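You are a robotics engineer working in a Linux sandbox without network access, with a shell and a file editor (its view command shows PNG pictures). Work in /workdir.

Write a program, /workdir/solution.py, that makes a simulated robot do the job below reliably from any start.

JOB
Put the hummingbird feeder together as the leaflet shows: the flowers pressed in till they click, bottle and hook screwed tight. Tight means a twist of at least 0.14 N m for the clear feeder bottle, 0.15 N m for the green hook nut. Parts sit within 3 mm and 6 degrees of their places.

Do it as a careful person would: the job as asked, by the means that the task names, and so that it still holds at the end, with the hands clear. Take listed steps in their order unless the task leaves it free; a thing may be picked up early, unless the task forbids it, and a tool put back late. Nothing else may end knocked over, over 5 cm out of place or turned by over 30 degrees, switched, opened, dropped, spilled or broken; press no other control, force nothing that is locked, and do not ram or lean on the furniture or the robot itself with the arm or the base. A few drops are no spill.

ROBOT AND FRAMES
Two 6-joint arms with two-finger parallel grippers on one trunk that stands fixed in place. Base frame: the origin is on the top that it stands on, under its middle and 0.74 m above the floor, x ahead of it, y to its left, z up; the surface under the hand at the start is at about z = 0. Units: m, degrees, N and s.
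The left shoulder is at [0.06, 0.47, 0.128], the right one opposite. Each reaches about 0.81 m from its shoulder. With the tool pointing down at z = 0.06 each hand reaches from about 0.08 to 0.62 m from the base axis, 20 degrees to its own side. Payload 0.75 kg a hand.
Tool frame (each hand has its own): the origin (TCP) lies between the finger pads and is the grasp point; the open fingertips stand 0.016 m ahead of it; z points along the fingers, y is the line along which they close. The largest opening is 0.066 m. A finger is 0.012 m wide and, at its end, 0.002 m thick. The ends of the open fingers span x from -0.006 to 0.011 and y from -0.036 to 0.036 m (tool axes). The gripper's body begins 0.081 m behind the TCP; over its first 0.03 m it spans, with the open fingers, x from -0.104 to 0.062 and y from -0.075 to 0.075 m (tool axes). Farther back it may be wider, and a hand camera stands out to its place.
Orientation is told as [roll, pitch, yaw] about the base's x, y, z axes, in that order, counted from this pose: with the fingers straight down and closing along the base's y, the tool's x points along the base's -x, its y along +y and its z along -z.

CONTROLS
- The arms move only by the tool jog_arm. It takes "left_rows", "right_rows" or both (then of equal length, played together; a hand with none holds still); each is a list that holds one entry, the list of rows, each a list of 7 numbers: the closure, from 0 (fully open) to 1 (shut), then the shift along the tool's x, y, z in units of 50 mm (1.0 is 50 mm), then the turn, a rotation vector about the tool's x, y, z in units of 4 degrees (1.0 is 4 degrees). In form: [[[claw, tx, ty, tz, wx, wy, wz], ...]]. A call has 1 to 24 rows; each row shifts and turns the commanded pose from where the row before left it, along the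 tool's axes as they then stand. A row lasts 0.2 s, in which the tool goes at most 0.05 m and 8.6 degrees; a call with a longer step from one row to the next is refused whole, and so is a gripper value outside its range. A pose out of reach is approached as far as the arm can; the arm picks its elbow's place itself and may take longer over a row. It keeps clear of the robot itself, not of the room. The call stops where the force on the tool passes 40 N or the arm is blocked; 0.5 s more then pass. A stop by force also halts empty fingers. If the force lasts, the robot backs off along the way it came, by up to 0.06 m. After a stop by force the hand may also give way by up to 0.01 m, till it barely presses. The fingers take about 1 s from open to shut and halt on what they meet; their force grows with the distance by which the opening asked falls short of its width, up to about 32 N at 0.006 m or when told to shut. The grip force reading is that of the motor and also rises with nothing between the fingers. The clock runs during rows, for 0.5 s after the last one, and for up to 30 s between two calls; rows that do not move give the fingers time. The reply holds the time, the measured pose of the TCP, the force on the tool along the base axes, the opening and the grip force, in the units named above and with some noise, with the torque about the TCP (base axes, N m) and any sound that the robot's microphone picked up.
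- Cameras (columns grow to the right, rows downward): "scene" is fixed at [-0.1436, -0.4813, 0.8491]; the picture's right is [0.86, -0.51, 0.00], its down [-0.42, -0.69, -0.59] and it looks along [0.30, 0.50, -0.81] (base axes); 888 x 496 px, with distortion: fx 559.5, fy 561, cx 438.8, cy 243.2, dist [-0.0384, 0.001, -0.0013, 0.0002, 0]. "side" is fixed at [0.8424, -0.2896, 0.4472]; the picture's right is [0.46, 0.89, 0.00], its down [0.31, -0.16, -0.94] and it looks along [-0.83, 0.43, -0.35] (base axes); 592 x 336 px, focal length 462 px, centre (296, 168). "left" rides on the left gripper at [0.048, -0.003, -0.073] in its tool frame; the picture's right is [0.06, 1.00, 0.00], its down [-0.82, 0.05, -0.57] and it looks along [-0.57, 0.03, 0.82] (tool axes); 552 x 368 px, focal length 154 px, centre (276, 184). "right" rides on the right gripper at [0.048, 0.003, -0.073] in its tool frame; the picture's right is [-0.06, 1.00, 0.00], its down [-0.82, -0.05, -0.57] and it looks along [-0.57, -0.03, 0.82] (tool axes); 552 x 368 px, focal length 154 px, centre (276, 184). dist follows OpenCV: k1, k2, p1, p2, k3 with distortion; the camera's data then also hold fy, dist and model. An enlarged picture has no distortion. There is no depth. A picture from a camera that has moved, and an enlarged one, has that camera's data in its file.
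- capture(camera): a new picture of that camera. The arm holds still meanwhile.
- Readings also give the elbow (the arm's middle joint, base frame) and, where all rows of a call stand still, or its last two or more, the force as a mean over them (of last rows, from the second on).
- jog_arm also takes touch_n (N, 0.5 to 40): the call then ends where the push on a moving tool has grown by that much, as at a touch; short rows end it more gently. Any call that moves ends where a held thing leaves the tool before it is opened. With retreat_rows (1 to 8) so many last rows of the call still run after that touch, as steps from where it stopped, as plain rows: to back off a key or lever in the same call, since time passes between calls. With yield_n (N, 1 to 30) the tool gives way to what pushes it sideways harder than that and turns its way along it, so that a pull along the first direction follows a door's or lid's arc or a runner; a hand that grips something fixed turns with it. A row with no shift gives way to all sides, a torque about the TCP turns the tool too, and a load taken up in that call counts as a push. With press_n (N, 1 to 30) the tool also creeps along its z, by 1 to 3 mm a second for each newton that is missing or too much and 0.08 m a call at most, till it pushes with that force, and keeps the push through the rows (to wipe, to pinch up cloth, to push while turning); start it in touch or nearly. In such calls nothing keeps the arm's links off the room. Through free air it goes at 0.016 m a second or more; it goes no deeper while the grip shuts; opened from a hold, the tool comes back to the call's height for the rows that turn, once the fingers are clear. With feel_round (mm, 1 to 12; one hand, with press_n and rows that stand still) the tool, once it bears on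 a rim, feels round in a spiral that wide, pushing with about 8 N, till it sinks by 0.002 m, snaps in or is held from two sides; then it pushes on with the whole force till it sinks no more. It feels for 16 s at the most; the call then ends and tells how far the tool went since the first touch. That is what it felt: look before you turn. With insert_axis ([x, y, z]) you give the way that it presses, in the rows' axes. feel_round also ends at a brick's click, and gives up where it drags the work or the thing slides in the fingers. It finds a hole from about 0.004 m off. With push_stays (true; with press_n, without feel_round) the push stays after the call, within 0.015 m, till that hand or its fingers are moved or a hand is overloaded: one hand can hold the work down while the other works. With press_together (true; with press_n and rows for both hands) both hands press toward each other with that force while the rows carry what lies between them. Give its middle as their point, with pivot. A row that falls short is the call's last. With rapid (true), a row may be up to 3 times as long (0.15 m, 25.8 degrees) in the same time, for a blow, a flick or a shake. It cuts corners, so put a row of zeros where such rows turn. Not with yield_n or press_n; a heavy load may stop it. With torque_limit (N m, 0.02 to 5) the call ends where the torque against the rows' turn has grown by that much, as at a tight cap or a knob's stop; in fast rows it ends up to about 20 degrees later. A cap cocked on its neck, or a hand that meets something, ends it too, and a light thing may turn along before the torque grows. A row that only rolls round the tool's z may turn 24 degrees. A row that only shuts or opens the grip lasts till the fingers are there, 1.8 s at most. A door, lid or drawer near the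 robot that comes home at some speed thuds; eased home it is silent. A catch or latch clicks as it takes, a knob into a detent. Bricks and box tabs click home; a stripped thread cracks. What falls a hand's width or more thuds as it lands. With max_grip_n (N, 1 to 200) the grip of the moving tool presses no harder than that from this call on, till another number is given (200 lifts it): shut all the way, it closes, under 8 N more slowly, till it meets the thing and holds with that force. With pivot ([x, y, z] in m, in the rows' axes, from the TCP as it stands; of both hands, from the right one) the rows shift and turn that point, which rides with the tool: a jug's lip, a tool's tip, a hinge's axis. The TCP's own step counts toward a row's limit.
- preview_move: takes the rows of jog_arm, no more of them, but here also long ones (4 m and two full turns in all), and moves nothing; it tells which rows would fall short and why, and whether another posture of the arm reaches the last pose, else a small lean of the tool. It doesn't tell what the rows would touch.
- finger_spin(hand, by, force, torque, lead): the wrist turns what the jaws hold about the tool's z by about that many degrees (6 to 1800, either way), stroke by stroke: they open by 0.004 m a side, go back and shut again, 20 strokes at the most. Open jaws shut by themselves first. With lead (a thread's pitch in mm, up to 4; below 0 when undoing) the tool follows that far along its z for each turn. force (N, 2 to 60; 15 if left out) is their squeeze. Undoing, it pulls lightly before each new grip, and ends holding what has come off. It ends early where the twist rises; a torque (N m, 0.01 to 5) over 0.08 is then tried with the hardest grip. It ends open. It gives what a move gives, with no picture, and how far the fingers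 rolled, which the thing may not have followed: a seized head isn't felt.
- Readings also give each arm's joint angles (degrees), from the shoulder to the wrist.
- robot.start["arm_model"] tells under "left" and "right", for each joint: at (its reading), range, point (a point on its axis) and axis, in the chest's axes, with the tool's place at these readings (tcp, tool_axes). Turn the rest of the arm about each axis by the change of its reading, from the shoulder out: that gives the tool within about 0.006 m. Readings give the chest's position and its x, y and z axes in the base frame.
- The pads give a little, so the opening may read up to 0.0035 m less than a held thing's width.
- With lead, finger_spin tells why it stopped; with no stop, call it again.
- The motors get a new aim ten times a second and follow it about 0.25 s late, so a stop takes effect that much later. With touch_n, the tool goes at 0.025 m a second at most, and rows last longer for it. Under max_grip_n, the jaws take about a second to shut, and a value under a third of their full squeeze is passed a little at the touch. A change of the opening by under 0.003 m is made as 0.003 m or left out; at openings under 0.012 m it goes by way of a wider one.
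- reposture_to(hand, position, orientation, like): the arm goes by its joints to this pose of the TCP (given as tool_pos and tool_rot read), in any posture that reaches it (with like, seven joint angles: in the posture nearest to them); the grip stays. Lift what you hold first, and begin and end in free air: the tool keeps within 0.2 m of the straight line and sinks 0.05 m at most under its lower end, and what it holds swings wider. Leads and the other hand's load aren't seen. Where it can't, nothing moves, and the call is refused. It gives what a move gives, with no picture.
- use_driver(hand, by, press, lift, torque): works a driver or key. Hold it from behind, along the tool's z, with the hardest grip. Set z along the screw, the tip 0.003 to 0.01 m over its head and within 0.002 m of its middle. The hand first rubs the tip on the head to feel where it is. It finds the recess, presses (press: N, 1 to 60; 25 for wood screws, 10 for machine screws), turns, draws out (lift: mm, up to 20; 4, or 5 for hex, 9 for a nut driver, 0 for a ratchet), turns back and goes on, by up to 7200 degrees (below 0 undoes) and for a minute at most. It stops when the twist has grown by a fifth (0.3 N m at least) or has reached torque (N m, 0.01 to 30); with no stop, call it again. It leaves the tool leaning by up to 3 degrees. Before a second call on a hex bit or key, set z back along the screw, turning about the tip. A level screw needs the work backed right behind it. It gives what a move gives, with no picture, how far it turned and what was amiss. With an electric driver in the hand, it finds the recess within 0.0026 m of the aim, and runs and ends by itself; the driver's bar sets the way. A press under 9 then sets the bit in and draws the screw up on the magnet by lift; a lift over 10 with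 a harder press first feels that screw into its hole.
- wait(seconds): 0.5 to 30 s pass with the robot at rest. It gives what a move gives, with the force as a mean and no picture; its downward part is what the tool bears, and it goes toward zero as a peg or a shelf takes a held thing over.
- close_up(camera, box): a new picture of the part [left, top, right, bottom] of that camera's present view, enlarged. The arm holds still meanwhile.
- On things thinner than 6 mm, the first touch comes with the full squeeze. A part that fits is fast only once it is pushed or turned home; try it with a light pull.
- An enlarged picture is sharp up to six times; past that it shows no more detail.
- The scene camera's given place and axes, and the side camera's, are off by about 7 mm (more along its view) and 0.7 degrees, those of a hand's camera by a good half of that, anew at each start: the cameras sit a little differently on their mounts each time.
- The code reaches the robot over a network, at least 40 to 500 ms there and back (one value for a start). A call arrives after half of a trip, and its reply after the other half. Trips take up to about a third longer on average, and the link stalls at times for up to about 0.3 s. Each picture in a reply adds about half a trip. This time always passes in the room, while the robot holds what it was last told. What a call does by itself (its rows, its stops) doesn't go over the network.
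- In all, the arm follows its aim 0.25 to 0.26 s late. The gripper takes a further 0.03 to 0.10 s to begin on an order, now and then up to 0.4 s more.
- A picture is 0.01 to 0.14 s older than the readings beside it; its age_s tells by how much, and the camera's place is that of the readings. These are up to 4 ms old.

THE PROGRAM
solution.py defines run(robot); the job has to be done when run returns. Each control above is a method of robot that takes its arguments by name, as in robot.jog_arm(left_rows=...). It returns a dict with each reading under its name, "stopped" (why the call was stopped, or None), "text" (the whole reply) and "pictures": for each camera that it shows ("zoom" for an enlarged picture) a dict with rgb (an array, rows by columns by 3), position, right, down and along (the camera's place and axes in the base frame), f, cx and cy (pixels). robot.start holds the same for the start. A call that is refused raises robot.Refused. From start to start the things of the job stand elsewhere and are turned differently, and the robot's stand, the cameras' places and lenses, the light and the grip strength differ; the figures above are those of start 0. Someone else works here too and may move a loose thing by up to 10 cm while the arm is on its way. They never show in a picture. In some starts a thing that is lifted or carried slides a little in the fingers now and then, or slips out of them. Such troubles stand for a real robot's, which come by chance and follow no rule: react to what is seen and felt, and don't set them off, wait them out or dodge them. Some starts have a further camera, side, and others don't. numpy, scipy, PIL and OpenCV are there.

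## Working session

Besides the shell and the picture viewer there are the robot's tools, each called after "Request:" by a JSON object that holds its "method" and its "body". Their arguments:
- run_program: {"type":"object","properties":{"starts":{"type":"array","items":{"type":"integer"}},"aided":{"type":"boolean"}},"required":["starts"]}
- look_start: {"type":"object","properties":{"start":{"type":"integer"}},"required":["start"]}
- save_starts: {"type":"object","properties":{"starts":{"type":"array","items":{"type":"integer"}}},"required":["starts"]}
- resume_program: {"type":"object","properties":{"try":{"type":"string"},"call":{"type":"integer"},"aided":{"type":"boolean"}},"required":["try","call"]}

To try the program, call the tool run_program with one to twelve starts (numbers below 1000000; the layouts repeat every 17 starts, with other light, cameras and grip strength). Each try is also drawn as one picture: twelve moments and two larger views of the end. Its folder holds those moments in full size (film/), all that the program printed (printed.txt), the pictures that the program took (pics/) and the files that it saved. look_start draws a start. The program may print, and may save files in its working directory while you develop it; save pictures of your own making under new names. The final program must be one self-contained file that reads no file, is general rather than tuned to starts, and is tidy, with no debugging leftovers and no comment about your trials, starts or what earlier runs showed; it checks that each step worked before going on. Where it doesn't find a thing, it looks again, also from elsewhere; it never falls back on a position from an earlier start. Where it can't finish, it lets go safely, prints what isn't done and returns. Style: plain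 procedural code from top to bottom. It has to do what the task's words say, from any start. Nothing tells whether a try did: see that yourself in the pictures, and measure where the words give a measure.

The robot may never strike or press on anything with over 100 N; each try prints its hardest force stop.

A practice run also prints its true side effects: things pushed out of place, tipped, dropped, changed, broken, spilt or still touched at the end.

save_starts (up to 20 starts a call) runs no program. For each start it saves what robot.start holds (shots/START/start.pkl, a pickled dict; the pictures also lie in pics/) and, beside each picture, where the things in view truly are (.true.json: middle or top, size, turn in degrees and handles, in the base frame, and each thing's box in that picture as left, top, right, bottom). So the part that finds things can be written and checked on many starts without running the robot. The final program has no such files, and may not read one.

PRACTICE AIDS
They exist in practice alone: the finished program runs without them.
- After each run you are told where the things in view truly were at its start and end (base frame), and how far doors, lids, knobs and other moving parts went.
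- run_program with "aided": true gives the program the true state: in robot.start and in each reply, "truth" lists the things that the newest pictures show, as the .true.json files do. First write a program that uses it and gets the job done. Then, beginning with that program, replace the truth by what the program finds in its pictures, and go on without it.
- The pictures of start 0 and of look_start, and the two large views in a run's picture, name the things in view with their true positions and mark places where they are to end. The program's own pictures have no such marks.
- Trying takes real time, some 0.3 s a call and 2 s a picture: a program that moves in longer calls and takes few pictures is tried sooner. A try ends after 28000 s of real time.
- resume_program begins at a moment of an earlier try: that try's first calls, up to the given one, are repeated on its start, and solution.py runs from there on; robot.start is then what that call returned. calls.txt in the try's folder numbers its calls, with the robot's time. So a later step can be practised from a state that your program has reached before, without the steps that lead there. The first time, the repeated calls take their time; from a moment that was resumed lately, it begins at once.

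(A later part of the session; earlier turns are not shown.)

```bash
cd /workdir && cat src/30_motion.py src/40_eye.py src/50_plan.py
```

```text
# ---------------------------------------------------------------- arms

JOINTS = [0, 1, 3, 4, 5, 6]
SHOULDER, ELBOW, ROLL = 1, 2, 5
STIFFNESS = np.array([90.0, 370.0, 260.0, 30.0, 30.0, 6.5])
FRICTION_LAG = np.radians([0.12, 0.82, 0.28, 0.14, 0.16, 0.1])
STEP_SCATTER = np.radians([0.1, 0.14, 0.18, 0.08, 0.08, 0.08])
FULL_OPENING = 0.066
TIP = 0.016


class Trouble(Exception):
    """A step did not work."""


def new_arm(robot, hand):
    start = robot.start
    model = start["arm_model"][hand]
    chest = pose(start["chest position"], Rotation.from_matrix(np.array(start["chest axes"]).T).as_matrix())
    arm = {"robot": robot, "hand": hand, "grip": 0.0, "play": np.zeros(6), "held": None, "heard": "",
           "zero": np.radians(np.array(model["at"])[JOINTS]),
           "limits": np.radians(np.array(model["range"])[JOINTS]),
           "axes": unit(np.array(model["axis"])[JOINTS]) @ chest[:3, :3].T,
           "points": place(chest, np.array(model["point"])[JOINTS]),
           "tool": chest @ pose(model["tcp"], Rotation.from_matrix(np.array(model["tool_axes"]).T).as_matrix()),
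           "offsets": np.zeros(6), "doubt": np.diag(np.radians([0.7, 1.0, 1.2, 2.0, 2.0, 1.5]) ** 2)}
    arm["length"] = size(arm["points"][2] - arm["points"][1]) + size(arm["points"][4] - arm["points"][2])
    take_readings(arm, start)
    arm["given_mount"] = inverse(arm["read"]) @ camera_of(start["pictures"][hand])
    arm.update(mount=arm["given_mount"], levelled_at=arm["joints"], balance=balance_of(start["pictures"][hand]),
               wide=view_of(start["pictures"][hand], np.eye(4)))
    return arm


def chain(arm, joints):
    """The tool's pose and Jacobian at these joint angles."""
    t, axes, points = np.eye(4), [], []
    turns = Rotation.from_rotvec(arm["axes"] * (joints - arm["zero"])[:, None]).as_matrix()
    for axis, point, rotation in zip(arm["axes"], arm["points"], turns):
        axes.append(t[:3, :3] @ axis)
        points.append(place(t, point))
        t = t @ pose(point - rotation @ point, rotation)
    t = t @ arm["tool"]
    return t, np.vstack([np.cross(axes, t[:3, 3] - np.array(points)).T, np.array(axes).T])


def joints_for(arm, goal, joints):
    for _ in range(30):
        t, jacobian = chain(arm, joints)
        step = np.linalg.solve(jacobian.T @ jacobian + 1e-7 * np.eye(6), jacobian.T @ difference(t, goal))
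        joints = joints + step * min(1.0, 0.4 / max(np.abs(step).max(), 1e-9))
        if np.abs(step).max() < 1e-5:
            break
    return joints


def take_readings(arm, reply):
    hand = arm["hand"]
    rotation = Rotation.from_euler("xyz", reply[hand + "_tool_rot"], degrees=True).as_matrix() @ DOWNWARD
    arm["read"] = pose(reply[hand + "_tool_pos"], rotation)
    arm["joints"] = joints_for(arm, arm["read"], np.radians(np.array(reply[hand + "_joint angles"])[JOINTS]))
    arm["force"] = np.array(reply.get(hand + "_mean force", reply[hand + "_ft_force"]))
    arm["moment"] = np.array(reply[hand + "_moment"])
    arm["width"] = reply[hand + "_width"]


def true_pose(arm, joints=None):
    """Where the tool is, with the joints' offsets as far as they are known."""
    return chain(arm, (arm["joints"] if joints is None else joints) + arm["offsets"])[0]


def note_joints(arm, joints):
    """The joints have crept or been pushed to these angles while the motors' aim stayed."""
    most = np.maximum(np.abs(arm["play"]), FRICTION_LAG)
    arm.update(play=np.clip(arm["play"] + arm["joints"] - joints, -most, most), joints=joints)


def rows_through(poses, grip):
    rows = []
    for a, b in zip(poses, poses[1:]):
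        shift, rotation = (inverse(a) @ b)[:3, 3], turn_of((inverse(a) @ b)[:3, :3])
        count = int(max(size(shift) / 0.048, np.degrees(size(rotation)) / 8.4)) + 1
        for k in range(count):
            step = turn(-rotation * k / count) @ shift / count
            rows.append([float(x) for x in np.r_[grip, step / 0.05, np.degrees(rotation) / count / 4]])
    return rows


def jog(arm, rows, **options):
    """Play the rows. Returns the last reply."""
    for k in range(0, len(rows), 24):
        reply = arm["robot"].jog_arm(**{arm["hand"] + "_rows": [rows[k:k + 24]]}, **options)
        take_readings(arm, reply)
        arm["heard"] += reply["text"]
        if reply["stopped"]:
            break
    return reply


def still(arm, count=1):
    return [[float(arm["grip"]), 0.0, 0.0, 0.0, 0.0, 0.0, 0.0]] * count


def drive(arm, aims, rest=2, **options):
    """Lead the motors' aim through these joint angles, and note by how much the joints then trail it."""
    rows = rows_through([chain(arm, a)[0] for a in [arm["joints"] + arm["play"], *aims]], arm["grip"])
    reply = jog(arm, rows + still(arm, rest), **options)
    arm["play"] = (aims[-1] - arm["joints"]) * (not reply["stopped"])
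    return reply


def follow(arm, path, **options):
    """Drive the joints along a path, each led by as much as its friction makes it lag."""
    before, lead, aims = arm["joints"], arm["play"], []
    for previous, joints in zip([before] + path, path):
        wanted = np.where(np.abs(joints - previous) > 1e-4, np.sign(joints - previous) * FRICTION_LAG, lead)
        if not aims and len(path) > 1 and np.abs(wanted - lead).max() > 5e-3:
            aims.append(previous + wanted)
        lead = wanted
        aims.append(joints + lead)
    reply = drive(arm, aims, **options)
    asked, went = path[-1] - before, arm["joints"] - before
    slid = (np.abs(asked) > 1e-4) & (went * np.sign(asked) > np.radians(0.12)) | (np.abs(went[:ROLL]).max() > 0.05)
    most = np.maximum(np.abs(lead), FRICTION_LAG)
    arm["play"] = np.clip(np.where(slid & (not reply["stopped"]), lead, arm["play"]), -most, most)
    if reply["stopped"]:
        raise Trouble(f"the {arm['hand']} arm was stopped on its way")


def shift_aim(arm, change):
    """Change the motors' aim gently by these angles."""
    first = arm["joints"] + arm["play"]
    count = int(np.degrees(max(np.abs(change[:3]).max() / 0.3, np.abs(change).max() / 1.5))) + 1
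    return drive(arm, [first + change * (k + 1) / count for k in range(count)])


def sink(arm, depth):
    """Feel downward by the shoulder alone, which keeps the hand from straying sideways. Returns how far it went."""
    before, jacobian = chain(arm, arm["joints"] + arm["offsets"])
    step = -depth / jacobian[2, SHOULDER]
    shift_aim(arm, (step + np.sign(step) * FRICTION_LAG - arm["play"]) * np.eye(6)[SHOULDER])
    most = np.where(np.arange(6) == SHOULDER, np.inf, FRICTION_LAG)
    arm["play"] = np.clip(arm["play"], -most, most)
    return before[2, 3] - true_pose(arm)[2, 3]


def strayed(arm, stance):
    """By what angles the joints are off from holding the tool straight over or under its stance."""
    here = true_pose(arm)
    wanted = pose(np.r_[stance[:2, 3], here[2, 3]], swing(here[:3, 2], stance[:3, 2]) @ here[:3, :3])
    off = arm["joints"] + arm["offsets"] - joints_for(arm, wanted, arm["joints"] + arm["offsets"])
    return off * (np.arange(6) != ROLL)


def bear_down(arm, stance, force, tries=4):
    """Press straight down with that force on what the hand holds, and keep the soft joints from bending aside."""
    for _ in range(tries):
        lacking = min(force - arm["force"][2], 10.0)
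        if abs(lacking) < 2.5 or "snap" in arm["heard"]:
            break
        levers = chain(arm, arm["joints"] + arm["offsets"])[1][2]
        change = -lacking * levers / STIFFNESS - 0.7 * strayed(arm, stance)
        down = -np.sign(levers[SHOULDER])
        change[SHOULDER] += down * max(0.0, 0.7 * FRICTION_LAG[SHOULDER] - down * arm["play"][SHOULDER])
        shift_aim(arm, change)


def ease_off(arm, stance):
    """Take the load off, so that the hand stays in its place when it opens."""
    shift_aim(arm, -arm["play"] - strayed(arm, stance))


def roll_sense(arm):
    """The sign of the wrist's roll that turns the tool clockwise, seen from above."""
    return -np.sign(chain(arm, arm["joints"])[1][5, ROLL])


def roll_room(arm):
    """By how many degrees the wrist can still roll clockwise."""
    return np.degrees(arm["limits"][ROLL, 1] - roll_sense(arm) * arm["joints"][ROLL]) - 5


def roll(arm, degrees, pace, **options):
    """Roll the wrist clockwise, by pace degrees a row at the most."""
    count = int(np.ceil(abs(degrees) / pace))
    before, turned = arm["joints"], np.radians(degrees) * roll_sense(arm) * np.eye(6)[ROLL]
    reply = jog(arm, [still(arm)[0][:6] + [degrees / count / 4]] * count + still(arm, 2), **options)
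    arm["play"] = (arm["play"] + before + turned - arm["joints"]) * (not reply["stopped"])
    return reply


def twist(arm):
    """The clockwise torque on what the hand holds, from its reading and from how far the wrist trails its aim."""
    return (arm["moment"][2] + STIFFNESS[ROLL] * arm["play"][ROLL] * roll_sense(arm)) / 2


def straight_path(arm, goal, step, joints=None):
    """Joint angles along the straight way to a true pose; the wrist rolls the way that its range allows."""
    joints = arm["joints"] if joints is None else joints
    here = true_pose(arm, joints)
    lean = turn_of(swing(here[:3, 2], goal[:3, 2]))
    roll = heading((goal[:3, :3].T @ turn(lean) @ here[:3, :3])[0])
    best = None
    for angle in sorted((roll, roll - 360, roll + 360), key=abs)[:2]:
        count = int(max(1, np.ceil(size(goal[:3, 3] - here[:3, 3]) / step),
                        np.ceil(np.hypot(angle, np.degrees(size(lean))) / 6.8)))
        path, at = [], joints + arm["offsets"]
        for t in np.arange(1, count + 1) / count:
            at = joints_for(arm, pose(here[:3, 3] + t * (goal[:3, 3] - here[:3, 3]),
                                      turn(lean * t) @ here[:3, :3] @ spin(angle * t)), at)
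            path.append(at - arm["offsets"])
        excess = max(0.0, abs(path[-1][5]) - arm["limits"][5, 1] + 0.03)
        if best is None or excess < best[0]:
            best = (excess, path)
        if excess == 0:
            break
    return best[1]


def move(arm, goal, step=0.03, **options):
    follow(arm, straight_path(arm, goal, step), **options)


def trim(arm, goal, point=(0.0, 0.0, TIP), flat=0.6 * MM, tall=1.2 * MM, tilt=1.0, tries=4):
    """Bring a point of the tool to its goal with as few and as fine joints as will do."""
    for attempt in range(tries + 1):
        here, jacobian = chain(arm, arm["joints"] + arm["offsets"])
        lever = here[:3, :3] @ np.array(point)
        error = difference(here, goal)
        error[:3] = place(goal, point) - place(here, point)
        done = size(error[:2]) < flat and abs(error[2]) < tall and np.degrees(size(error[3:])) < tilt * 1.3
        if done or attempt == tries:
            return done
        jacobian[:3] += np.cross(jacobian[3:].T, lever).T
        weights = 1 / np.array([flat, flat, tall] + [np.radians(tilt)] * 3)
        slopes, error = jacobian * weights[:, None], error * weights
        best = None
        for pattern in range(1, 64):
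            used = np.array([pattern >> k & 1 for k in range(6)], bool)
            step = np.zeros(6)
            step[used] = np.linalg.lstsq(slopes[:, used], error, rcond=None)[0]
            cost = size(slopes @ step - error) ** 2 + 0.5 * ((slopes * STEP_SCATTER)[:, used] ** 2).sum()
            if best is None or cost < best[0]:
                best = (cost, step)
        count = int(np.ceil(max(np.abs(best[1]).max() / 0.03, 1)))
        follow(arm, [arm["joints"] + best[1] * (k + 1) / count for k in range(count)])


def set_opening(arm, width):
    arm["grip"] = float(np.clip(1 - width / FULL_OPENING, 0, 1))
    before = arm["joints"]
    jog(arm, still(arm))
    now, arm["joints"] = arm["joints"], before
    note_joints(arm, now)


def touch_down(arm, depth):
    """Feel downward by about that far, or till the hand or its load rests on something. Returns how far it went."""
    gone = 0.0
    for _ in range(3 + int(depth / (4 * MM))):
        if arm["force"][2] > 4.0 or gone > depth - MM:
            break
        gone += sink(arm, np.clip(depth - gone, 3 * MM, 5 * MM))
    return gone

# ---------------------------------------------------------------- seeing with a hand's camera

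HELD_SLACK = (3 * MM, 3 * MM, 3 * MM, 4.0, 4.0, 8.0)


def finger_corners(width, side):
    """Corners of a finger's pointed end and of its broad root, in the tool's frame."""
    end = np.array([(-1.7, 0, 16), (8.5, 0, 16), (8.5, 1.4, 16), (17, 21.6, -29), (-17.5, 4, -29), (-17.5, 22, -29)])
    root = np.array([(17, 20, -28), (17, 55, -33), (17, 55, -55), (-17.5, 3, -29), (-17.5, 1, -68), (-40, 60, -50)])
    return [(corners * MM + [0, width / 2, 0]) * [1, side, 1] for corners in (end, root)]


def look(arm, around=None):
    """A new view from the hand's camera, enlarged round these points if any are given."""
    hand = arm["hand"]
    if around is None:
        picture = arm["robot"].capture(camera=hand)["pictures"][hand]
    else:
        pixels = project(arm["wide"], place(inverse(true_pose(arm) @ arm["mount"]), around))[0]
        picture = arm["robot"].close_up(camera=hand, box=box_round(arm["wide"], pixels))["pictures"]["zoom"]
    note_joints(arm, joints_for(arm, camera_of(picture) @ inverse(arm["given_mount"]), arm["joints"]))
    view = view_of(picture, arm["mount"], arm["balance"])
    for corners in finger_corners(arm["width"], 1) + finger_corners(arm["width"], -1):
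        cv2.fillConvexPoly(view["hidden"], cv2.convexHull(np.int32(np.clip(project(view, corners)[0], -5e3, 5e3))), 1.0)
    view["hidden"] = cv2.dilate(view["hidden"], np.ones((3, 3)), iterations=int(1 + view["focal"][0] / 200))
    view["camera"] = true_pose(arm) @ arm["mount"]
    return view


def box_round(wide, pixels):
    """A box of the picture's own proportions that holds these pixels, as far as the picture does."""
    whole = np.array(wide["rgb"].shape[1::-1], float)
    low, high = np.clip(pixels.min(0), 0, whole), np.clip(pixels.max(0), 0, whole)
    half = whole / 2 * np.clip(((high - low) / whole).max(), 1 / 6, 0.95)
    middle = np.clip((low + high) / 2, half, whole - half)
    return [int(round(x)) for x in np.r_[middle - half, middle + half]]


def extent(shape, where, margin=6 * MM):
    """Points that enclose a part."""
    points = shape["edges"][::3, :3]
    return place(where, points + unit(points - points.mean(0)) * margin)


def finger_edges(width):
    rows = []
    for side in (1, -1):
        for a, b in (((-1.67, 0, 16), (8.44, 0, 16)), ((-1.67, 0, 16), (-12.2, 2.7, -14)),
                     ((8.44, 1.33, 16), (13.2, 12.6, -9))):
            a, b = [(np.array(p) * MM + [0, width / 2, 0]) * [1, side, 1] for p in (a, b)]
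            rows += [np.r_[a + (b - a) * t, unit(b - a), np.array([0.003, side * (width / 2 + 0.005), 0.0])]
                     for t in np.linspace(0.12, 0.88, 14)]
    return np.split(np.array(rows), 3, axis=1)


def find_mount(arm):
    """Find where the camera sits on the hand from where it sees the open fingertips."""
    points, along, core = finger_edges(arm["width"])
    view = look(arm, place(true_pose(arm), np.vstack([points + 0.008, points - 0.008])))
    view.update(camera=arm["given_mount"], hidden=view["hidden"] * 0)
    across = unit(np.cross(along, points - view["camera"][:3, 3]))
    across *= np.sign(((points - core) * across).sum(1, keepdims=True))
    steps = np.arange(-12, 12.1, 1.5) * MM
    shifts = np.stack(np.meshgrid(steps, steps, steps), -1).reshape(-1, 1, 3)
    light = view["root"].mean(-1)
    outer, inner = [sample(light, project(view, points + shifts + across * side * 1.3 * MM)[0]) for side in (1, -1)]
    where = pose(shifts[np.clip(outer - inner, -1, 2).mean(1).argmax(), 0])
    edges = {"points": points, "along": along, "across": across, "kind": np.zeros(len(points))}
    for reach in (2.5, 1.5, 0.8):
        where, share = pull_onto_edges(view, where, edges, reach * MM, np.eye(4), (0.01, 0.01, 0.01, 0.15, 0.15, 0.3))
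    if share > 0.6:
        arm["mount"] = inverse(where) @ arm["given_mount"]
    return share > 0.6


def level(arm, shape, where, height):
    """Learn the joints' offsets from a part that stands upright at a known height. Returns its corrected pose."""
    tool, jacobian = chain(arm, arm["joints"] + arm["offsets"])
    gone = np.abs(arm["joints"] - arm["levelled_at"])[:5].max()
    arm["doubt"] = arm["doubt"] + np.eye(6) * (np.radians(0.03) + 0.008 * gone) ** 2
    rise = jacobian[2] + np.cross(jacobian[3:].T, where[:3, 3] - tool[:3, 3])[:, 2]
    slopes = np.vstack([jacobian[3:5], rise])
    wrong = np.r_[turn_of(swing(where[:3, 2], UP))[:2], height - where[2, 3]]
    tilt_noise = np.radians(shape["level"][0] or 90.0)
    noise = np.diag([tilt_noise, tilt_noise, shape["level"][1]]) ** 2
    gain = arm["doubt"] @ slopes.T @ np.linalg.inv(slopes @ arm["doubt"] @ slopes.T + noise)
    arm.update(offsets=arm["offsets"] + gain @ wrong, doubt=arm["doubt"] - gain @ slopes @ arm["doubt"],
               levelled_at=arm["joints"])
    return true_pose(arm) @ inverse(tool) @ where


def slack_for(arm, shape, sideways):
    """How far a standing part may seem to be from where it is expected, by how well the arm is known."""
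    jacobian = chain(arm, arm["joints"] + arm["offsets"])[1]
    spread = np.sqrt(np.diag(jacobian @ arm["doubt"] @ jacobian.T))
    tilt = np.degrees(spread[3:5].max()) + (1.0 if shape["level"][0] else 0.3)
    return sideways, sideways, spread[2] + 3 * MM, tilt, tilt, 20.0


def held_parts(arm):
    return [(arm["held"][0], true_pose(arm) @ arm["held"][1])] if arm["held"] else []

# ---------------------------------------------------------------- keeping clear

HIGH, LOW = 0.19, 0.045
PAD = np.array([3.4 * MM, 0.0, TIP])
TRUNK = [(0, 0, 0, 0.06, 0.05), (0, 0, 0, 0.11, 0.035)] + [
    (-0.305 * (z - 0.07), 0, z - 0.02, z + 0.02, 0.028) for z in np.arange(0.12, 0.6, 0.04)]
BULK = {"dish": [(0, 26, 58), (0, 40, 18)], "ring": [(0, 14, 59), (0, 7, 82)], "flower": [(0, 17, 14)],
        "bottle": [(0, 134, 26), (0, 160, 5)], "roof": [(0, 10, 61), (0, 20, 40), (0, 34, 11)],
        "nut": [(0, 19, 13), (0, 52, 13)]}


def hand_balls(width):
    """Balls that cover the hand, in the tool's frame: middle, radius and the room that each should have."""
    half = width / MM / 2
    finger = [(0.5, half + 1, 15, 1.5, 2), (6.5, half + 1, 15, 1.5, 2), (2, half + 3, 4, 6, 3), (1, half + 7, -10, 11, 5),
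              (0, half + 12, -28, 16, 8), (0, half + 22, -52, 21, 10)]
    rail = [(x, y, -97, 17, 14) for x in (-14, 14) for y in (20, 59)]
    body = [(50, 0, -76, 17, 14), (42, 0, -105, 20, 14), (-55, 0, -125, 30, 16), (-78, 0, -125, 32, 16),
            (0, 0, -140, 38, 16), (0, 0, -200, 48, 16)]
    half_hand = np.array(finger + rail, float)
    return np.vstack([half_hand, half_hand * [1, -1, 1, 1, 1], body]) * MM


def fitted_parts(cell, dish):
    return [(shape, dish @ seat) for shape, seat in cell["fitted"]]


def obstacles(cell, but=()):
    """What stands about, as upright cylinders: x, y, foot, top and radius.

    The leaflet may stand anywhere before or behind the span of the parts, and leans away from them.
    """
    rows = list(TRUNK)
    for arm in cell["arms"].values():
        x, y, _ = arm["points"][1]
        rows += [(x, y, 0, 0.03, 0.1), (x, y, 0, 0.17, 0.06)]
    for end, way in zip(cell["span"], (-1, 1)):
        rows += [(end + way * (5 + 0.45 * z), 0, z, z + 0.03, 5) for z in np.arange(0, 0.25, 0.03)]
    standing = [(SHAPES[name], where) for name, where in cell["at"].items()]
    for shape, where in standing + (fitted_parts(cell, cell["at"]["dish"]) if "dish" in cell["at"] else []):
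        if shape["name"] not in but:
            x, y, z = where[:3, 3]
            rows += [(x, y, z + low * MM, z + high * MM, radius * MM) for low, high, radius in BULK[shape["name"]]]
    return np.array(rows, float)


def crowding(balls, tool, cylinders):
    """By how far the worst placed ball lacks its room."""
    middles = place(tool, balls[:, :3])
    sideways = np.linalg.norm(middles[:, None, :2] - cylinders[:, :2], axis=-1) - cylinders[:, 4]
    lengthways = np.maximum(cylinders[:, 2] - middles[:, 2:], middles[:, 2:] - cylinders[:, 3])
    gap = np.hypot(np.maximum(sideways, 0), np.maximum(lengthways, 0)) + np.minimum(np.maximum(sideways, lengthways), 0)
    gap = np.minimum(gap.min(1), np.where(balls[:, 3] > 0.01, middles[:, 2], 1.0))
    return float(max(0.0, (balls[:, 3] + balls[:, 4] - gap).max()))


def posture(arm, goal):
    """Joint angles for a true pose of the tool, and how hard the pose is on the arm (0 for easy)."""
    wrist = place(goal, (0, 0, -0.2)) - arm["points"][1]
    joints = np.radians([0.0, 10.0, 90.0, 0.0, 80.0, 0.0])
    joints[0] = np.radians(wrap(heading(wrist) - heading(chain(arm, joints)[0][:3, 3] - arm["points"][1]))) * arm["axes"][0, 2]
    tool, jacobian = chain(arm, joints)
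    roll = heading((tool[:3, :3].T @ swing(goal[:3, 2], tool[:3, 2]) @ goal[:3, :3])[:, 0])
    joints[5] = np.radians(roll) * np.dot(jacobian[3:, 5], tool[:3, 2])
    joints = joints_for(arm, goal, joints) - arm["offsets"]
    joints[5] = wrap(joints[5], 2 * np.pi)
    room = np.degrees(np.minimum(joints - arm["limits"][:, 0], arm["limits"][:, 1] - joints))
    strain = np.maximum([8, 8, 8, 8, 8, 12] - room, 0).sum() + 0.15 * max(0.0, 45 - np.degrees(joints[2]))
    return joints, strain + 500 * max(0.0, size(wrist) - arm["length"] + 0.004)


def easiest(arm, choices, width, cylinders, lift=0.0):
    """Of (cost, tool pose) choices, the index of the one with most room that the arm reaches well, also that much higher."""
    balls = hand_balls(width)
    costs = [cost + max(crowding(balls, shifted(tool, UP * up), cylinders) for up in {0.0, lift / 2, lift}) / MM
             for cost, tool in choices]
    best = (np.inf, 0)
    for k in np.argsort(costs):
        if costs[k] >= best[0]:
            break
        joints, strain = posture(arm, choices[k][1])
        if lift:
            strain = max(strain, posture(arm, shifted(choices[k][1], UP * lift))[1])
        best = min(best, (costs[k] + strain + 0.3 * abs(joints[5] - arm["joints"][5]), k))
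    return best[1]


def within_reach(arm, goal):
    """The pose, lowered till the arm reaches it."""
    wrist = place(goal, (0, 0, -0.2)) - arm["points"][1]
    highest = np.sqrt(max((arm["length"] - 0.005) ** 2 - size(wrist[:2]) ** 2, 0.0))
    return shifted(goal, UP * min(0.0, highest - wrist[2]))


def travel(cell, arm, goal, floor):
    """Go up, across and down to a pose in free air, with the hand and its load at least floor above the top."""
    balls, cylinders, here = hand_balls(arm["width"]), obstacles(cell), true_pose(arm)
    if arm["held"]:
        load = place(arm["held"][1], arm["held"][0]["edges"][::7, :3])
        balls = np.vstack([balls, np.c_[load, np.zeros(len(load)), np.full(len(load), 0.012)]])
    best = None
    for detour, extra in [(d, r) for d in (0.0, 0.07, 0.14) for r in (0.0, 0.03, 0.06, 0.1, 0.14, 0.18)]:
        ends = [shifted(t, UP * max(0.0, floor + extra - (place(t, balls[:, :3])[:, 2] - balls[:, 3]).min()))
                for t in (here, goal)]
        ends = [t if t[2, 3] > low[2, 3] else low for t, low in zip([within_reach(arm, t) for t in ends], (here, goal))]
        between = pose((ends[0][:3, 3] + ends[1][:3, 3]) / 2 + [detour, 0, 0], ends[0][:3, :3])
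        legs, joints = [], arm["joints"]
        for stop, step in zip([ends[0]] + [within_reach(arm, between)] * (detour > 0) + [ends[1], goal],
                              [0.02] + [0.035] * (1 + (detour > 0)) + [0.02]):
            if size(difference(true_pose(arm, joints), stop)) > 2 * MM:
                legs += straight_path(arm, stop, step, joints)
                joints = legs[-1]
        worst = max([crowding(balls + [0, 0, 0, 0, 0.008], true_pose(arm, q), cylinders) for q in legs], default=0.0)
        worst -= max(crowding(balls + [0, 0, 0, 0, 0.008], t, cylinders) for t in (here, goal))
        if best is None or worst < best[0] - MM:
            best = (worst, legs)
        if worst < MM:
            break
    if best[1]:
        follow(arm, best[1])


def tilted(yaw, lean):
    """The tool's orientation at a yaw, its body leaning by so many degrees toward the side of its camera."""
    return spin(yaw) @ DOWNWARD @ turn([0.0, -np.radians(lean), 0.0])


def rise(arm, height):
    move(arm, within_reach(arm, shifted(true_pose(arm), UP * height)), step=0.012)


def park(cell, arm):
    side = np.sign(arm["points"][1, 1])
    travel(cell, arm, pose((0.2, 0.36 * side, 0.28), tilted(-20 * side, 0)), HIGH)
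    if cell["working"] == arm["hand"]:
        cell["working"] = None


def call_up(cell, arm):
    """Make this arm the working one; the other gets out of its way."""
    if cell["working"] not in (None, arm["hand"]):
        park(cell, cell["arms"][cell["working"]])
    cell["working"] = arm["hand"]
    return arm


def stretch(arm, point):
    """How far a point is from the arm's shoulder, seen from above."""
    return np.linalg.norm(np.asarray(point)[..., :2] - arm["points"][1, :2], axis=-1)


def nearest_arm(cell, point):
    return min(cell["arms"].values(), key=lambda arm: stretch(arm, point))
```

```bash
cd /workdir && cat src/60_find.py src/65_handle.py
```

```text
# ---------------------------------------------------------------- finding parts

GOOD_FIT = {"dish": 0.5, "ring": 0.45, "flower": 0.5, "bottle": 0.4, "roof": 0.55, "nut": 0.5}
SWEEP = [(0.2, 0.0), (0.15, -0.2), (0.15, 0.2), (0.3, -0.15), (0.3, 0.15), (0.05, -0.3), (0.05, 0.3)]
MAP_PITCH = 5 * MM
MAP = np.stack(np.meshgrid(np.arange(-0.1, 0.45, MAP_PITCH), np.arange(-0.45, 0.45, MAP_PITCH), [0.0]), -1)[:, :, 0]


def taken(cell, shape, point):
    """Whether this place belongs to another part of the same colour, or to the robot."""
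    others = {"roof": [("dish", 0.08)], "flower": [("dish", 0.062)], "nut": [("ring", 0.09), ("dish", 0.09)],
              "dish": [("roof", 0.05)]}.get(shape["name"], [])
    return size(point[:2]) < 0.06 or any(size(cell["at"][name][:2, 3] - point[:2]) < radius
                                         for name, radius in others if name in cell["at"])


def sightings(cell, shape, pictures):
    """Places where the fixed cameras' pictures seem to show a part, the likeliest first."""
    found = []
    for picture in pictures:
        view = view_of(picture, camera_of(picture), balance_of(picture))
        for score, point in likely_places(shape, view, (0.15, 0.0), 0.42, shape["rest"], 8 if shape is FLOWER else 4):
            if score > 0.35 and not taken(cell, shape, point):
                share = fit_afresh(shape, pose(point), view, (0.02, 0.02, 0.01, 1, 1, 20))[1]
                found.append((score + share, point))
    return [point for merit, point in sorted(found, key=lambda entry: -entry[0])]


def fixed_pictures(cell):
    if cell["working"]:
        park(cell, cell["arms"][cell["working"]])
    return [cell["robot"].capture(camera=name)["pictures"][name]
            for name in ("scene", "side") if name in cell["robot"].start["pictures"]]


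def spot(arm, shape, where, view, afresh=False, others=()):
    """Fit a standing part in a view. Returns its pose, or None if it is not there."""
    others = held_parts(arm) + list(others)
    found, share = fit_near(shape, where, view, slack_for(arm, shape, 0.01), others)
    if afresh or share < GOOD_FIT[shape["name"]] + 0.2:
        again = fit_afresh(shape, upright(where), view, slack_for(arm, shape, 0.02), others)
        if again[1] > share + 0.02:
            found, share = again
    if share < GOOD_FIT[shape["name"]] or abs(found[2, 3] - shape["rest"]) > 0.03:
        return None
    found = level(arm, shape, found, shape["rest"])
    view["camera"] = true_pose(arm) @ arm["mount"]
    return found


def measure(arm, shape, where, afresh=False):
    """Fit a standing part in a new close view."""
    return spot(arm, shape, where, look(arm, extent(shape, where, 14 * MM if afresh else 8 * MM)), afresh)


def overview(cell, arm):
    """A whole view from the hand's camera. Notes where it shows the top bare."""
    view = look(arm)
    pixels, depth = project(view, MAP)
    bare, wood = [inside(view, pixels) & (depth > 0.02) & (sample(colour(view, tint), pixels) > 0.5) for tint in ("table", "wood")]
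    cell["bare"] = (cell["bare"] | bare) & ~wood
    return view


def look_from_above(cell, arm, shape, point):
    """Search round a place with the hand's camera. Returns the part's pose or None."""
    middle = np.r_[point[:2], shape["rest"] + shape["solids"][:, 3].max()]
    distance = 0.07 if middle[2] > 0.1 else 0.16
    choices = [(0.1 * lean, pose(middle, tilted(yaw, lean)) @ pose((-0.01, 0, -distance)))
               for yaw in range(0, 360, 30) for lean in (0, 20, 40)]
    travel(cell, arm, choices[easiest(arm, choices, arm["width"], obstacles(cell))][1], 0.12)
    places = likely_places(shape, overview(cell, arm), point, 0.135, shape["rest"], 8 if shape is FLOWER else 3)
    places = [(score - size(at[:2] - point[:2]), at) for score, at in places if score > 0.3 and not taken(cell, shape, at)]
    for _, at in sorted(places, key=lambda entry: -entry[0])[:3]:
        where = measure(arm, shape, pose(at), afresh=True)
        if where is not None:
            return where
    return None


def find(cell, shape, arm=None):
    """Find a standing part: where it was last seen, then where the fixed cameras show it, then all over the top."""
    name = shape["name"]
    for stage in range(3):
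        if stage == 0:
            points = [cell["at"][name][:3, 3]] if name in cell["at"] else []
        elif stage == 1:
            points = sightings(cell, shape, fixed_pictures(cell))[:3]
        else:
            points = [np.array(point) for point in SWEEP]
        for point in points:
            seeker = arm if arm and stretch(arm, point) < 0.66 else nearest_arm(cell, point)
            where = look_from_above(cell, call_up(cell, seeker), shape, point)
            if where is not None:
                cell["at"][name] = where
                return where
    raise Trouble(f"the {name} was not found")


def follow_part(cell, arm, shape):
    """Measure a standing part again."""
    where = measure(arm, shape, cell["at"][shape["name"]])
    if where is None:
        raise Trouble(f"the {shape['name']} is no longer where it stood")
    cell["at"][shape["name"]] = where
    return where


def measure_held(arm, view):
    """Fit the held part in a view."""
    shape, hold = arm["held"]
    tool = view["camera"] @ inverse(arm["mount"])
    where, share = fit(shape, tool @ hold, view, (3, 1.5, 1), HELD_SLACK)
    if share < GOOD_FIT[shape["name"]] + 0.15:
        wide = (0.01, 0.01, 0.01, 10.0, 10.0, 15.0)
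        again = fit(shape, tool @ hold, view, (12, 6, 3), wide, by_colour=True)[0]
        where, share = max((where, share), fit(shape, again, view, (3, 1.5, 1), wide), key=lambda entry: entry[1])
    if share < GOOD_FIT[shape["name"]]:
        raise Trouble(f"the {shape['name']} is not in the hand as it was gripped")
    arm["held"] = (shape, inverse(tool) @ where)


def check_held(arm):
    measure_held(arm, look(arm, extent(*held_parts(arm)[0])))


def check_both(cell, arm, seat):
    """Fit the held part and the feeder in one view. Returns how far the part is from its seat (in the dish's frame)."""
    view = look(arm, np.vstack([extent(cell["feeder"], cell["at"]["dish"]), extent(*held_parts(arm)[0])]))
    measure_held(arm, view)
    dish = spot(arm, cell["feeder"], cell["at"]["dish"], view)
    if dish is None:
        raise Trouble("the dish is no longer where it stood")
    cell["at"]["dish"] = dish
    return held_parts(arm)[0][1][:3, 3] - (dish @ seat)[:3, 3]


def inspect(cell, arm, shape, seat):
    """Look for a part about that seat on the feeder. Returns its pose in the dish's frame, or None."""
    dish = cell["at"]["dish"]
    view = look(arm, np.vstack([extent(cell["feeder"], dish), extent(shape, dish @ seat)]))
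    dish = spot(arm, cell["feeder"], dish, view, others=[(shape, dish @ seat)])
    if dish is None:
        raise Trouble("the dish is no longer where it stood")
    cell["at"]["dish"] = dish
    where, share = fit(shape, dish @ seat, view, (4, 2, 1.2, 1), (1.5 * MM, 1.5 * MM, 4 * MM, 3, 3, 10), [(cell["feeder"], dish)])
    return inverse(dish) @ where if share > GOOD_FIT[shape["name"]] else None


def in_place(found, seat):
    return found is not None and size(found[:3, 3] - seat[:3, 3]) < 2.2 * MM and angle_between(found[:3, 2], UP) < 4.5


# ---------------------------------------------------------------- handling parts

# How wide the fingers open for a part, how wide it is between them, and how far they sink round it.
GRIPS = {"dish": (0.048, 0.035, 0.016), "ring": (0.016, 0.006, 0.016), "flower": (0.04, 0.026, 0.009),
         "bottle": (FULL_OPENING, 0.051, 0.07), "roof": (0.04, 0.0215, 0.014), "nut": (0.04, 0.024, 0.02)}
BOTTLE_GRIP, NUT_GRIP = 0.105, 0.0205


def tip_hold(height, yaw, lean):
    """The tool in a part's frame, with its fingertips round the part's axis and no lower than that height."""
    return pose(UP * (height + 5 * MM * np.sin(np.radians(abs(lean)))), tilted(yaw, lean)) @ pose(-PAD)


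def axial_holds(height, yaws):
    """Holds in which the wrist rolls about the part's axis."""
    return [(0.0, pose(UP * height, tilted(yaw, 0))) for yaw in yaws]


def take(cell, arm, shape, holds, grip=None):
    """Grip a standing part with the easiest of these (cost, tool in the part's frame) holds, and lift it."""
    name = shape["name"]
    opening, width, above = grip or GRIPS[name]
    choices = [(cost, upright(cell["at"][name]) @ hold) for cost, hold in holds]
    cylinders = obstacles(cell, [name] + [part["name"] for part, _ in cell["fitted"] if name == "dish"])
    k = easiest(arm, choices, opening, cylinders, above + 0.025)
    if crowding(hand_balls(opening) * [1, 1, 1, 1, 0], choices[k][1], cylinders[cylinders[:, 4] < 1]) > 3 * MM:
        raise Trouble(f"there is no room to grip the {name}")
    set_opening(arm, opening)
    travel(cell, arm, within_reach(arm, shifted(choices[k][1], UP * (above + 0.025))), LOW)
    for height in (above + 0.004, 0.004, 0.0, 0.0):
        goal = shifted(upright(follow_part(cell, arm, shape)) @ holds[k][1], UP * height)
        off = place(goal, PAD) - place(true_pose(arm), PAD)
        if height == 0.0 and size(off[:2]) < 1.2 * MM and abs(off[2]) < 1.5 * MM:
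            break
        if size(off) > 4 * MM:
            move(arm, goal, step=0.012)
        trim(arm, goal, PAD, *((1.5 * MM, 2.5 * MM) if height else (0.8 * MM, 1.2 * MM)), tries=2 if height else 5)
    set_opening(arm, 0.0)
    jog(arm, still(arm, 2))
    if abs(arm["width"] - width) > 4 * MM:
        let_go(arm, opening, above + 0.02)
        raise Trouble(f"the fingers did not close on the {name}")
    stood = cell["at"].pop(name)
    arm.update(held=(shape, inverse(true_pose(arm)) @ upright(stood)), held_width=arm["width"], taken_at=stood)
    move(arm, within_reach(arm, shifted(true_pose(arm), UP * 0.022)), step=0.006)
    check_held(arm)


def fetch(cell, shape, holds):
    """Find a part and take it with the arm that is nearest to it, unless a hand holds it already. Returns that arm."""
    for arm in cell["arms"].values():
        if arm["held"] and arm["held"][0] is shape:
            return call_up(cell, arm)
    arm = nearest_arm(cell, find(cell, shape)[:3, 3])
    if arm["hand"] != cell["working"]:
        find(cell, shape, arm)
    take(cell, arm, shape, holds)
    return arm


def let_go(arm, opening, height):
    set_opening(arm, opening)
    arm["held"] = None
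    rise(arm, height)


def put_down(cell, arm, point, grip=None):
    """Stand the held part on the bare top."""
    shape, hold = arm["held"]
    opening, _, above = grip or GRIPS[shape["name"]]
    choices = [(0.0, pose(point, spin(yaw)) @ inverse(hold)) for yaw in range(0, 360, 15)]
    goal = choices[easiest(arm, choices, opening, obstacles(cell), 0.03)][1]
    travel(cell, arm, shifted(goal, UP * 0.008), 0.025)
    check_held(arm)
    touch_down(arm, held_parts(arm)[0][1][2, 3] + 4 * MM)
    ease_off(arm, true_pose(arm))
    cell["at"][shape["name"]] = held_parts(arm)[0][1]
    let_go(arm, opening, above + 0.02)


def aim_over(cell, arm, seat, height, tolerance, tries):
    """Bring the held part that high over its seat (in the dish's frame)."""
    goal = shifted(cell["at"]["dish"] @ seat, UP * height) @ inverse(arm["held"][1])
    lead = arm["held"][1][:3, 3]
    if size(place(goal, lead) - place(true_pose(arm), lead)) > 4 * MM:
        move(arm, goal, step=0.012)
    trim(arm, goal, lead, flat=tolerance, tall=1.6 * MM, tries=tries)


def line_up(cell, arm, seat, heights, tolerance):
    """Bring the held part over its seat, lower and lower, till it is seen to be in line."""
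    for height in heights + heights[-1:] * 3:
        last = height == heights[-1]
        aim_over(cell, arm, seat, height, tolerance * (0.8 if last else 1.5), 7 if last else 2)
        off = check_both(cell, arm, seat)
        if last and size(off[:2]) < tolerance:
            break
    return off


def enter(cell, arm, seat, mouth, tolerance):
    """Let the held part down into its opening, whose mouth is that high over the seat; lift and try again if it misses."""
    for _ in range(6):
        off = line_up(cell, arm, seat, [mouth + 3 * MM], tolerance)
        touch_down(arm, off[2] - mouth + 4 * MM)
        off = check_both(cell, arm, seat)
        if off[2] < mouth - 1.6 * MM:
            return off
        sink(arm, -5 * MM)
    raise Trouble(f"the {arm['held'][0]['name']} did not go in")


def carry_over(cell, arm, seats, height):
    """Carry the held part to the easiest of these (cost, seat) choices, and stop that far above it. Returns the seat."""
    choices = [(cost, upright(cell["at"]["dish"]) @ seat @ inverse(arm["held"][1])) for cost, seat in seats]
    k = easiest(arm, choices, GRIPS[arm["held"][0]["name"]][0], obstacles(cell), height)
    travel(cell, arm, within_reach(arm, shifted(choices[k][1], UP * height)), LOW)
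    check_both(cell, arm, seats[k][1])
    return seats[k][1]


def add_to_feeder(cell, shape, seat):
    cell["fitted"].append((shape, seat))
    cell["feeder"] = joined(cell["feeder"], shape, seat)


# ---------------------------------------------------------------- screwing

TIGHT = 0.23


def with_room_to_roll(cell, arm, height):
    """Seats at that height, each with a cost that grows as the wrist has less room to roll clockwise from it."""
    seats = [pose(UP * height, spin(yaw)) for yaw in range(0, 360, 15)]
    tools = [upright(cell["at"]["dish"]) @ seat @ inverse(arm["held"][1]) for seat in seats]
    return [(6 * roll_sense(arm) * posture(arm, tool)[0][ROLL], seat) for tool, seat in zip(tools, seats)]


def regrip(arm, degrees, height, beside=0.0):
    """Open, roll the wrist and grip the part on the feeder anew, along its axis and at that height over its foot."""
    shape, where = held_parts(arm)[0]
    set_opening(arm, GRIPS[shape["name"]][0])
    roll(arm, degrees, 16)
    goal = pose(where[:3, 3] + UP * height, tilted(heading(-true_pose(arm)[:3, 0]), 0)) @ pose((-beside, 0, 0))
    if size(difference(true_pose(arm), goal)[:3]) > 4 * MM:
        move(arm, goal, step=0.008)
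    trim(arm, goal, flat=1.4 * MM, tall=1.8 * MM, tilt=1.3, tries=5)
    set_opening(arm, 0.0)
    arm.update(held=(shape, inverse(true_pose(arm)) @ where), held_width=arm["width"])


def run_down(cell, arm, seat, grip_height, force):
    """Turn the held part clockwise, stroke by stroke, till it is felt and seen to have met its seat."""
    before = np.inf
    for _ in range(7):
        stance, met = true_pose(arm), False
        while roll_room(arm) > 30 and not met:
            bear_down(arm, stance, force, 2)
            met = roll(arm, min(roll_room(arm), 130), 6, torque_limit=0.08)["stopped"] or twist(arm) > 0.12
        ease_off(arm, stance)
        height = check_both(cell, arm, seat)[2]
        if height < 1.5 * MM and (met or height > before - 0.7 * MM):
            return
        before = height
        regrip(arm, roll_room(arm) - 335, grip_height)
    raise Trouble(f"the {arm['held'][0]['name']} did not screw down")


def tighten(arm, force):
    """Press the feeder down so that it cannot turn along, and twist in small steps. Returns whether the twist got tight."""
    stance, tight = true_pose(arm), False
    bear_down(arm, stance, force)
    for _ in range(24):
        if tight or roll_room(arm) < 3:
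            break
        roll(arm, min(roll_room(arm), 2.0 if twist(arm) > 0.14 else 4.0), 1.5)
        tight = twist(arm) > TIGHT and arm["moment"][2] > 0.85 * TIGHT
        bear_down(arm, stance, force, 0 if tight else 1)
    ease_off(arm, stance)
    return tight


# ---------------------------------------------------------------- making room to work

# How far from an arm's shoulder the feeder may stand for that arm to fit each part.
WORKING_REACH = {"ring": 0.63, "flower": 0.56, "bottle": 0.55, "roof": 0.595, "nut": 0.512}
NUT_CLEARANCE = 0.155


def room_on_top(cell, but):
    """For each place of the map, how far the bare top reaches round it once these parts are gone."""
    bare = cell["bare"].copy()
    for name, where in cell["at"].items():
        distance = np.linalg.norm(MAP[..., :2] - where[:2, 3], axis=-1)
        radius = 0.082 if name == "dish" else max(row[2] for row in BULK[name]) * MM
        bare = bare | (distance < radius + 0.012) if name in but else bare & (distance > radius)
    bare = cv2.morphologyEx(np.uint8(bare), cv2.MORPH_CLOSE, np.ones((3, 3)))
    return cv2.distanceTransform(np.pad(bare, 1), cv2.DIST_L2, 5)[1:-1, 1:-1] * MAP_PITCH


def unfitness(cell, points):
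    """By how much the feeder would stand amiss at these places for the arms to fit the parts that are left."""
    lacks = [stretch(nearest_arm(cell, cell["at"][name][:3, 3]), points) - reach
             for name, reach in WORKING_REACH.items() if name in cell["at"]]
    lacks += [0.125 - np.linalg.norm(points[..., :2], axis=-1), points[..., 0] - cell["span"][1] + 0.06]
    return np.max(lacks, axis=0)


def best_place(costs):
    return MAP[np.unravel_index(costs.argmin(), costs.shape)]


def move_feeder(cell):
    """Stand the feeder where the arms can work on it."""
    arm = nearest_arm(cell, cell["at"]["dish"][:3, 3])
    stood = find(cell, cell["feeder"], arm)[:3, 3]
    if unfitness(cell, stood) <= 0:
        return
    lack = np.maximum(unfitness(cell, MAP) + 0.008, 0) + np.maximum(0.092 - room_on_top(cell, ("dish", "nut")), 0)
    point = best_place(np.linalg.norm(MAP - stood, axis=-1) + 20 * lack)
    if "nut" in cell["at"] and size(cell["at"]["nut"][:2, 3] - point[:2]) < 0.11:
        move_nut(cell, [point, stood])
        find(cell, cell["feeder"], arm)
    fitted = [shape for shape, _ in cell["fitted"]]
    if any(shape is ROOF for shape in fitted):
        holds, grip = [(0.1 * lean, tip_hold(NUT_SEAT + 2.5 * MM, yaw, lean)) for yaw in range(0, 360, 30) for lean in (0, 20)], (0.03, 0.007, 0.012)
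    elif any(shape is BOTTLE for shape in fitted):
        holds, grip = axial_holds(BOTTLE_SEAT + BOTTLE_GRIP, range(0, 360, 30)), GRIPS["bottle"]
    else:
        holds, grip = [(0.0, tip_hold(30 * MM, yaw, 0)) for yaw in range(0, 360, 90)], GRIPS["dish"]
    take(cell, arm, cell["feeder"], holds, grip)
    put_down(cell, arm, point, grip)


def move_nut(cell, feeder_places):
    """Stand the nut where a hand can come straight down on it past the roof."""
    holds = [(0.1 * abs(lean), tip_hold(4 * MM, yaw, lean)) for yaw in range(0, 360, 30) for lean in (0, 20, 35, -20)]
    arm = fetch(cell, NUT, holds)
    lack = np.maximum(0.045 - room_on_top(cell, ()), 0) + np.maximum(stretch(arm, MAP) - 0.47, 0)
    lack += np.maximum(MAP[..., 0] - cell["span"][1] + 0.04, 0)
    keep_off = [(point, NUT_CLEARANCE + 0.02) for point in feeder_places] + [(np.zeros(3), 0.15), (arm["points"][1], 0.26)]
    keep_off += [(cell["at"]["bottle"][:3, 3], 0.13)] if "bottle" in cell["at"] else []
    for point, distance in keep_off:
        lack += np.maximum(distance - np.linalg.norm(MAP[..., :2] - point[:2], axis=-1), 0)
    put_down(cell, arm, best_place(np.linalg.norm(MAP - arm["taken_at"][:3, 3], axis=-1) + 20 * lack))


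def make_room(cell):
    if any(arm["held"] for arm in cell["arms"].values()):
        return
    if unfitness(cell, cell["at"]["dish"][:3, 3]) > 0:
        move_feeder(cell)
    if "nut" in cell["at"] and size(cell["at"]["nut"][:2, 3] - cell["at"]["dish"][:2, 3]) < NUT_CLEARANCE:
        move_nut(cell, [cell["at"]["dish"][:3, 3]])
```

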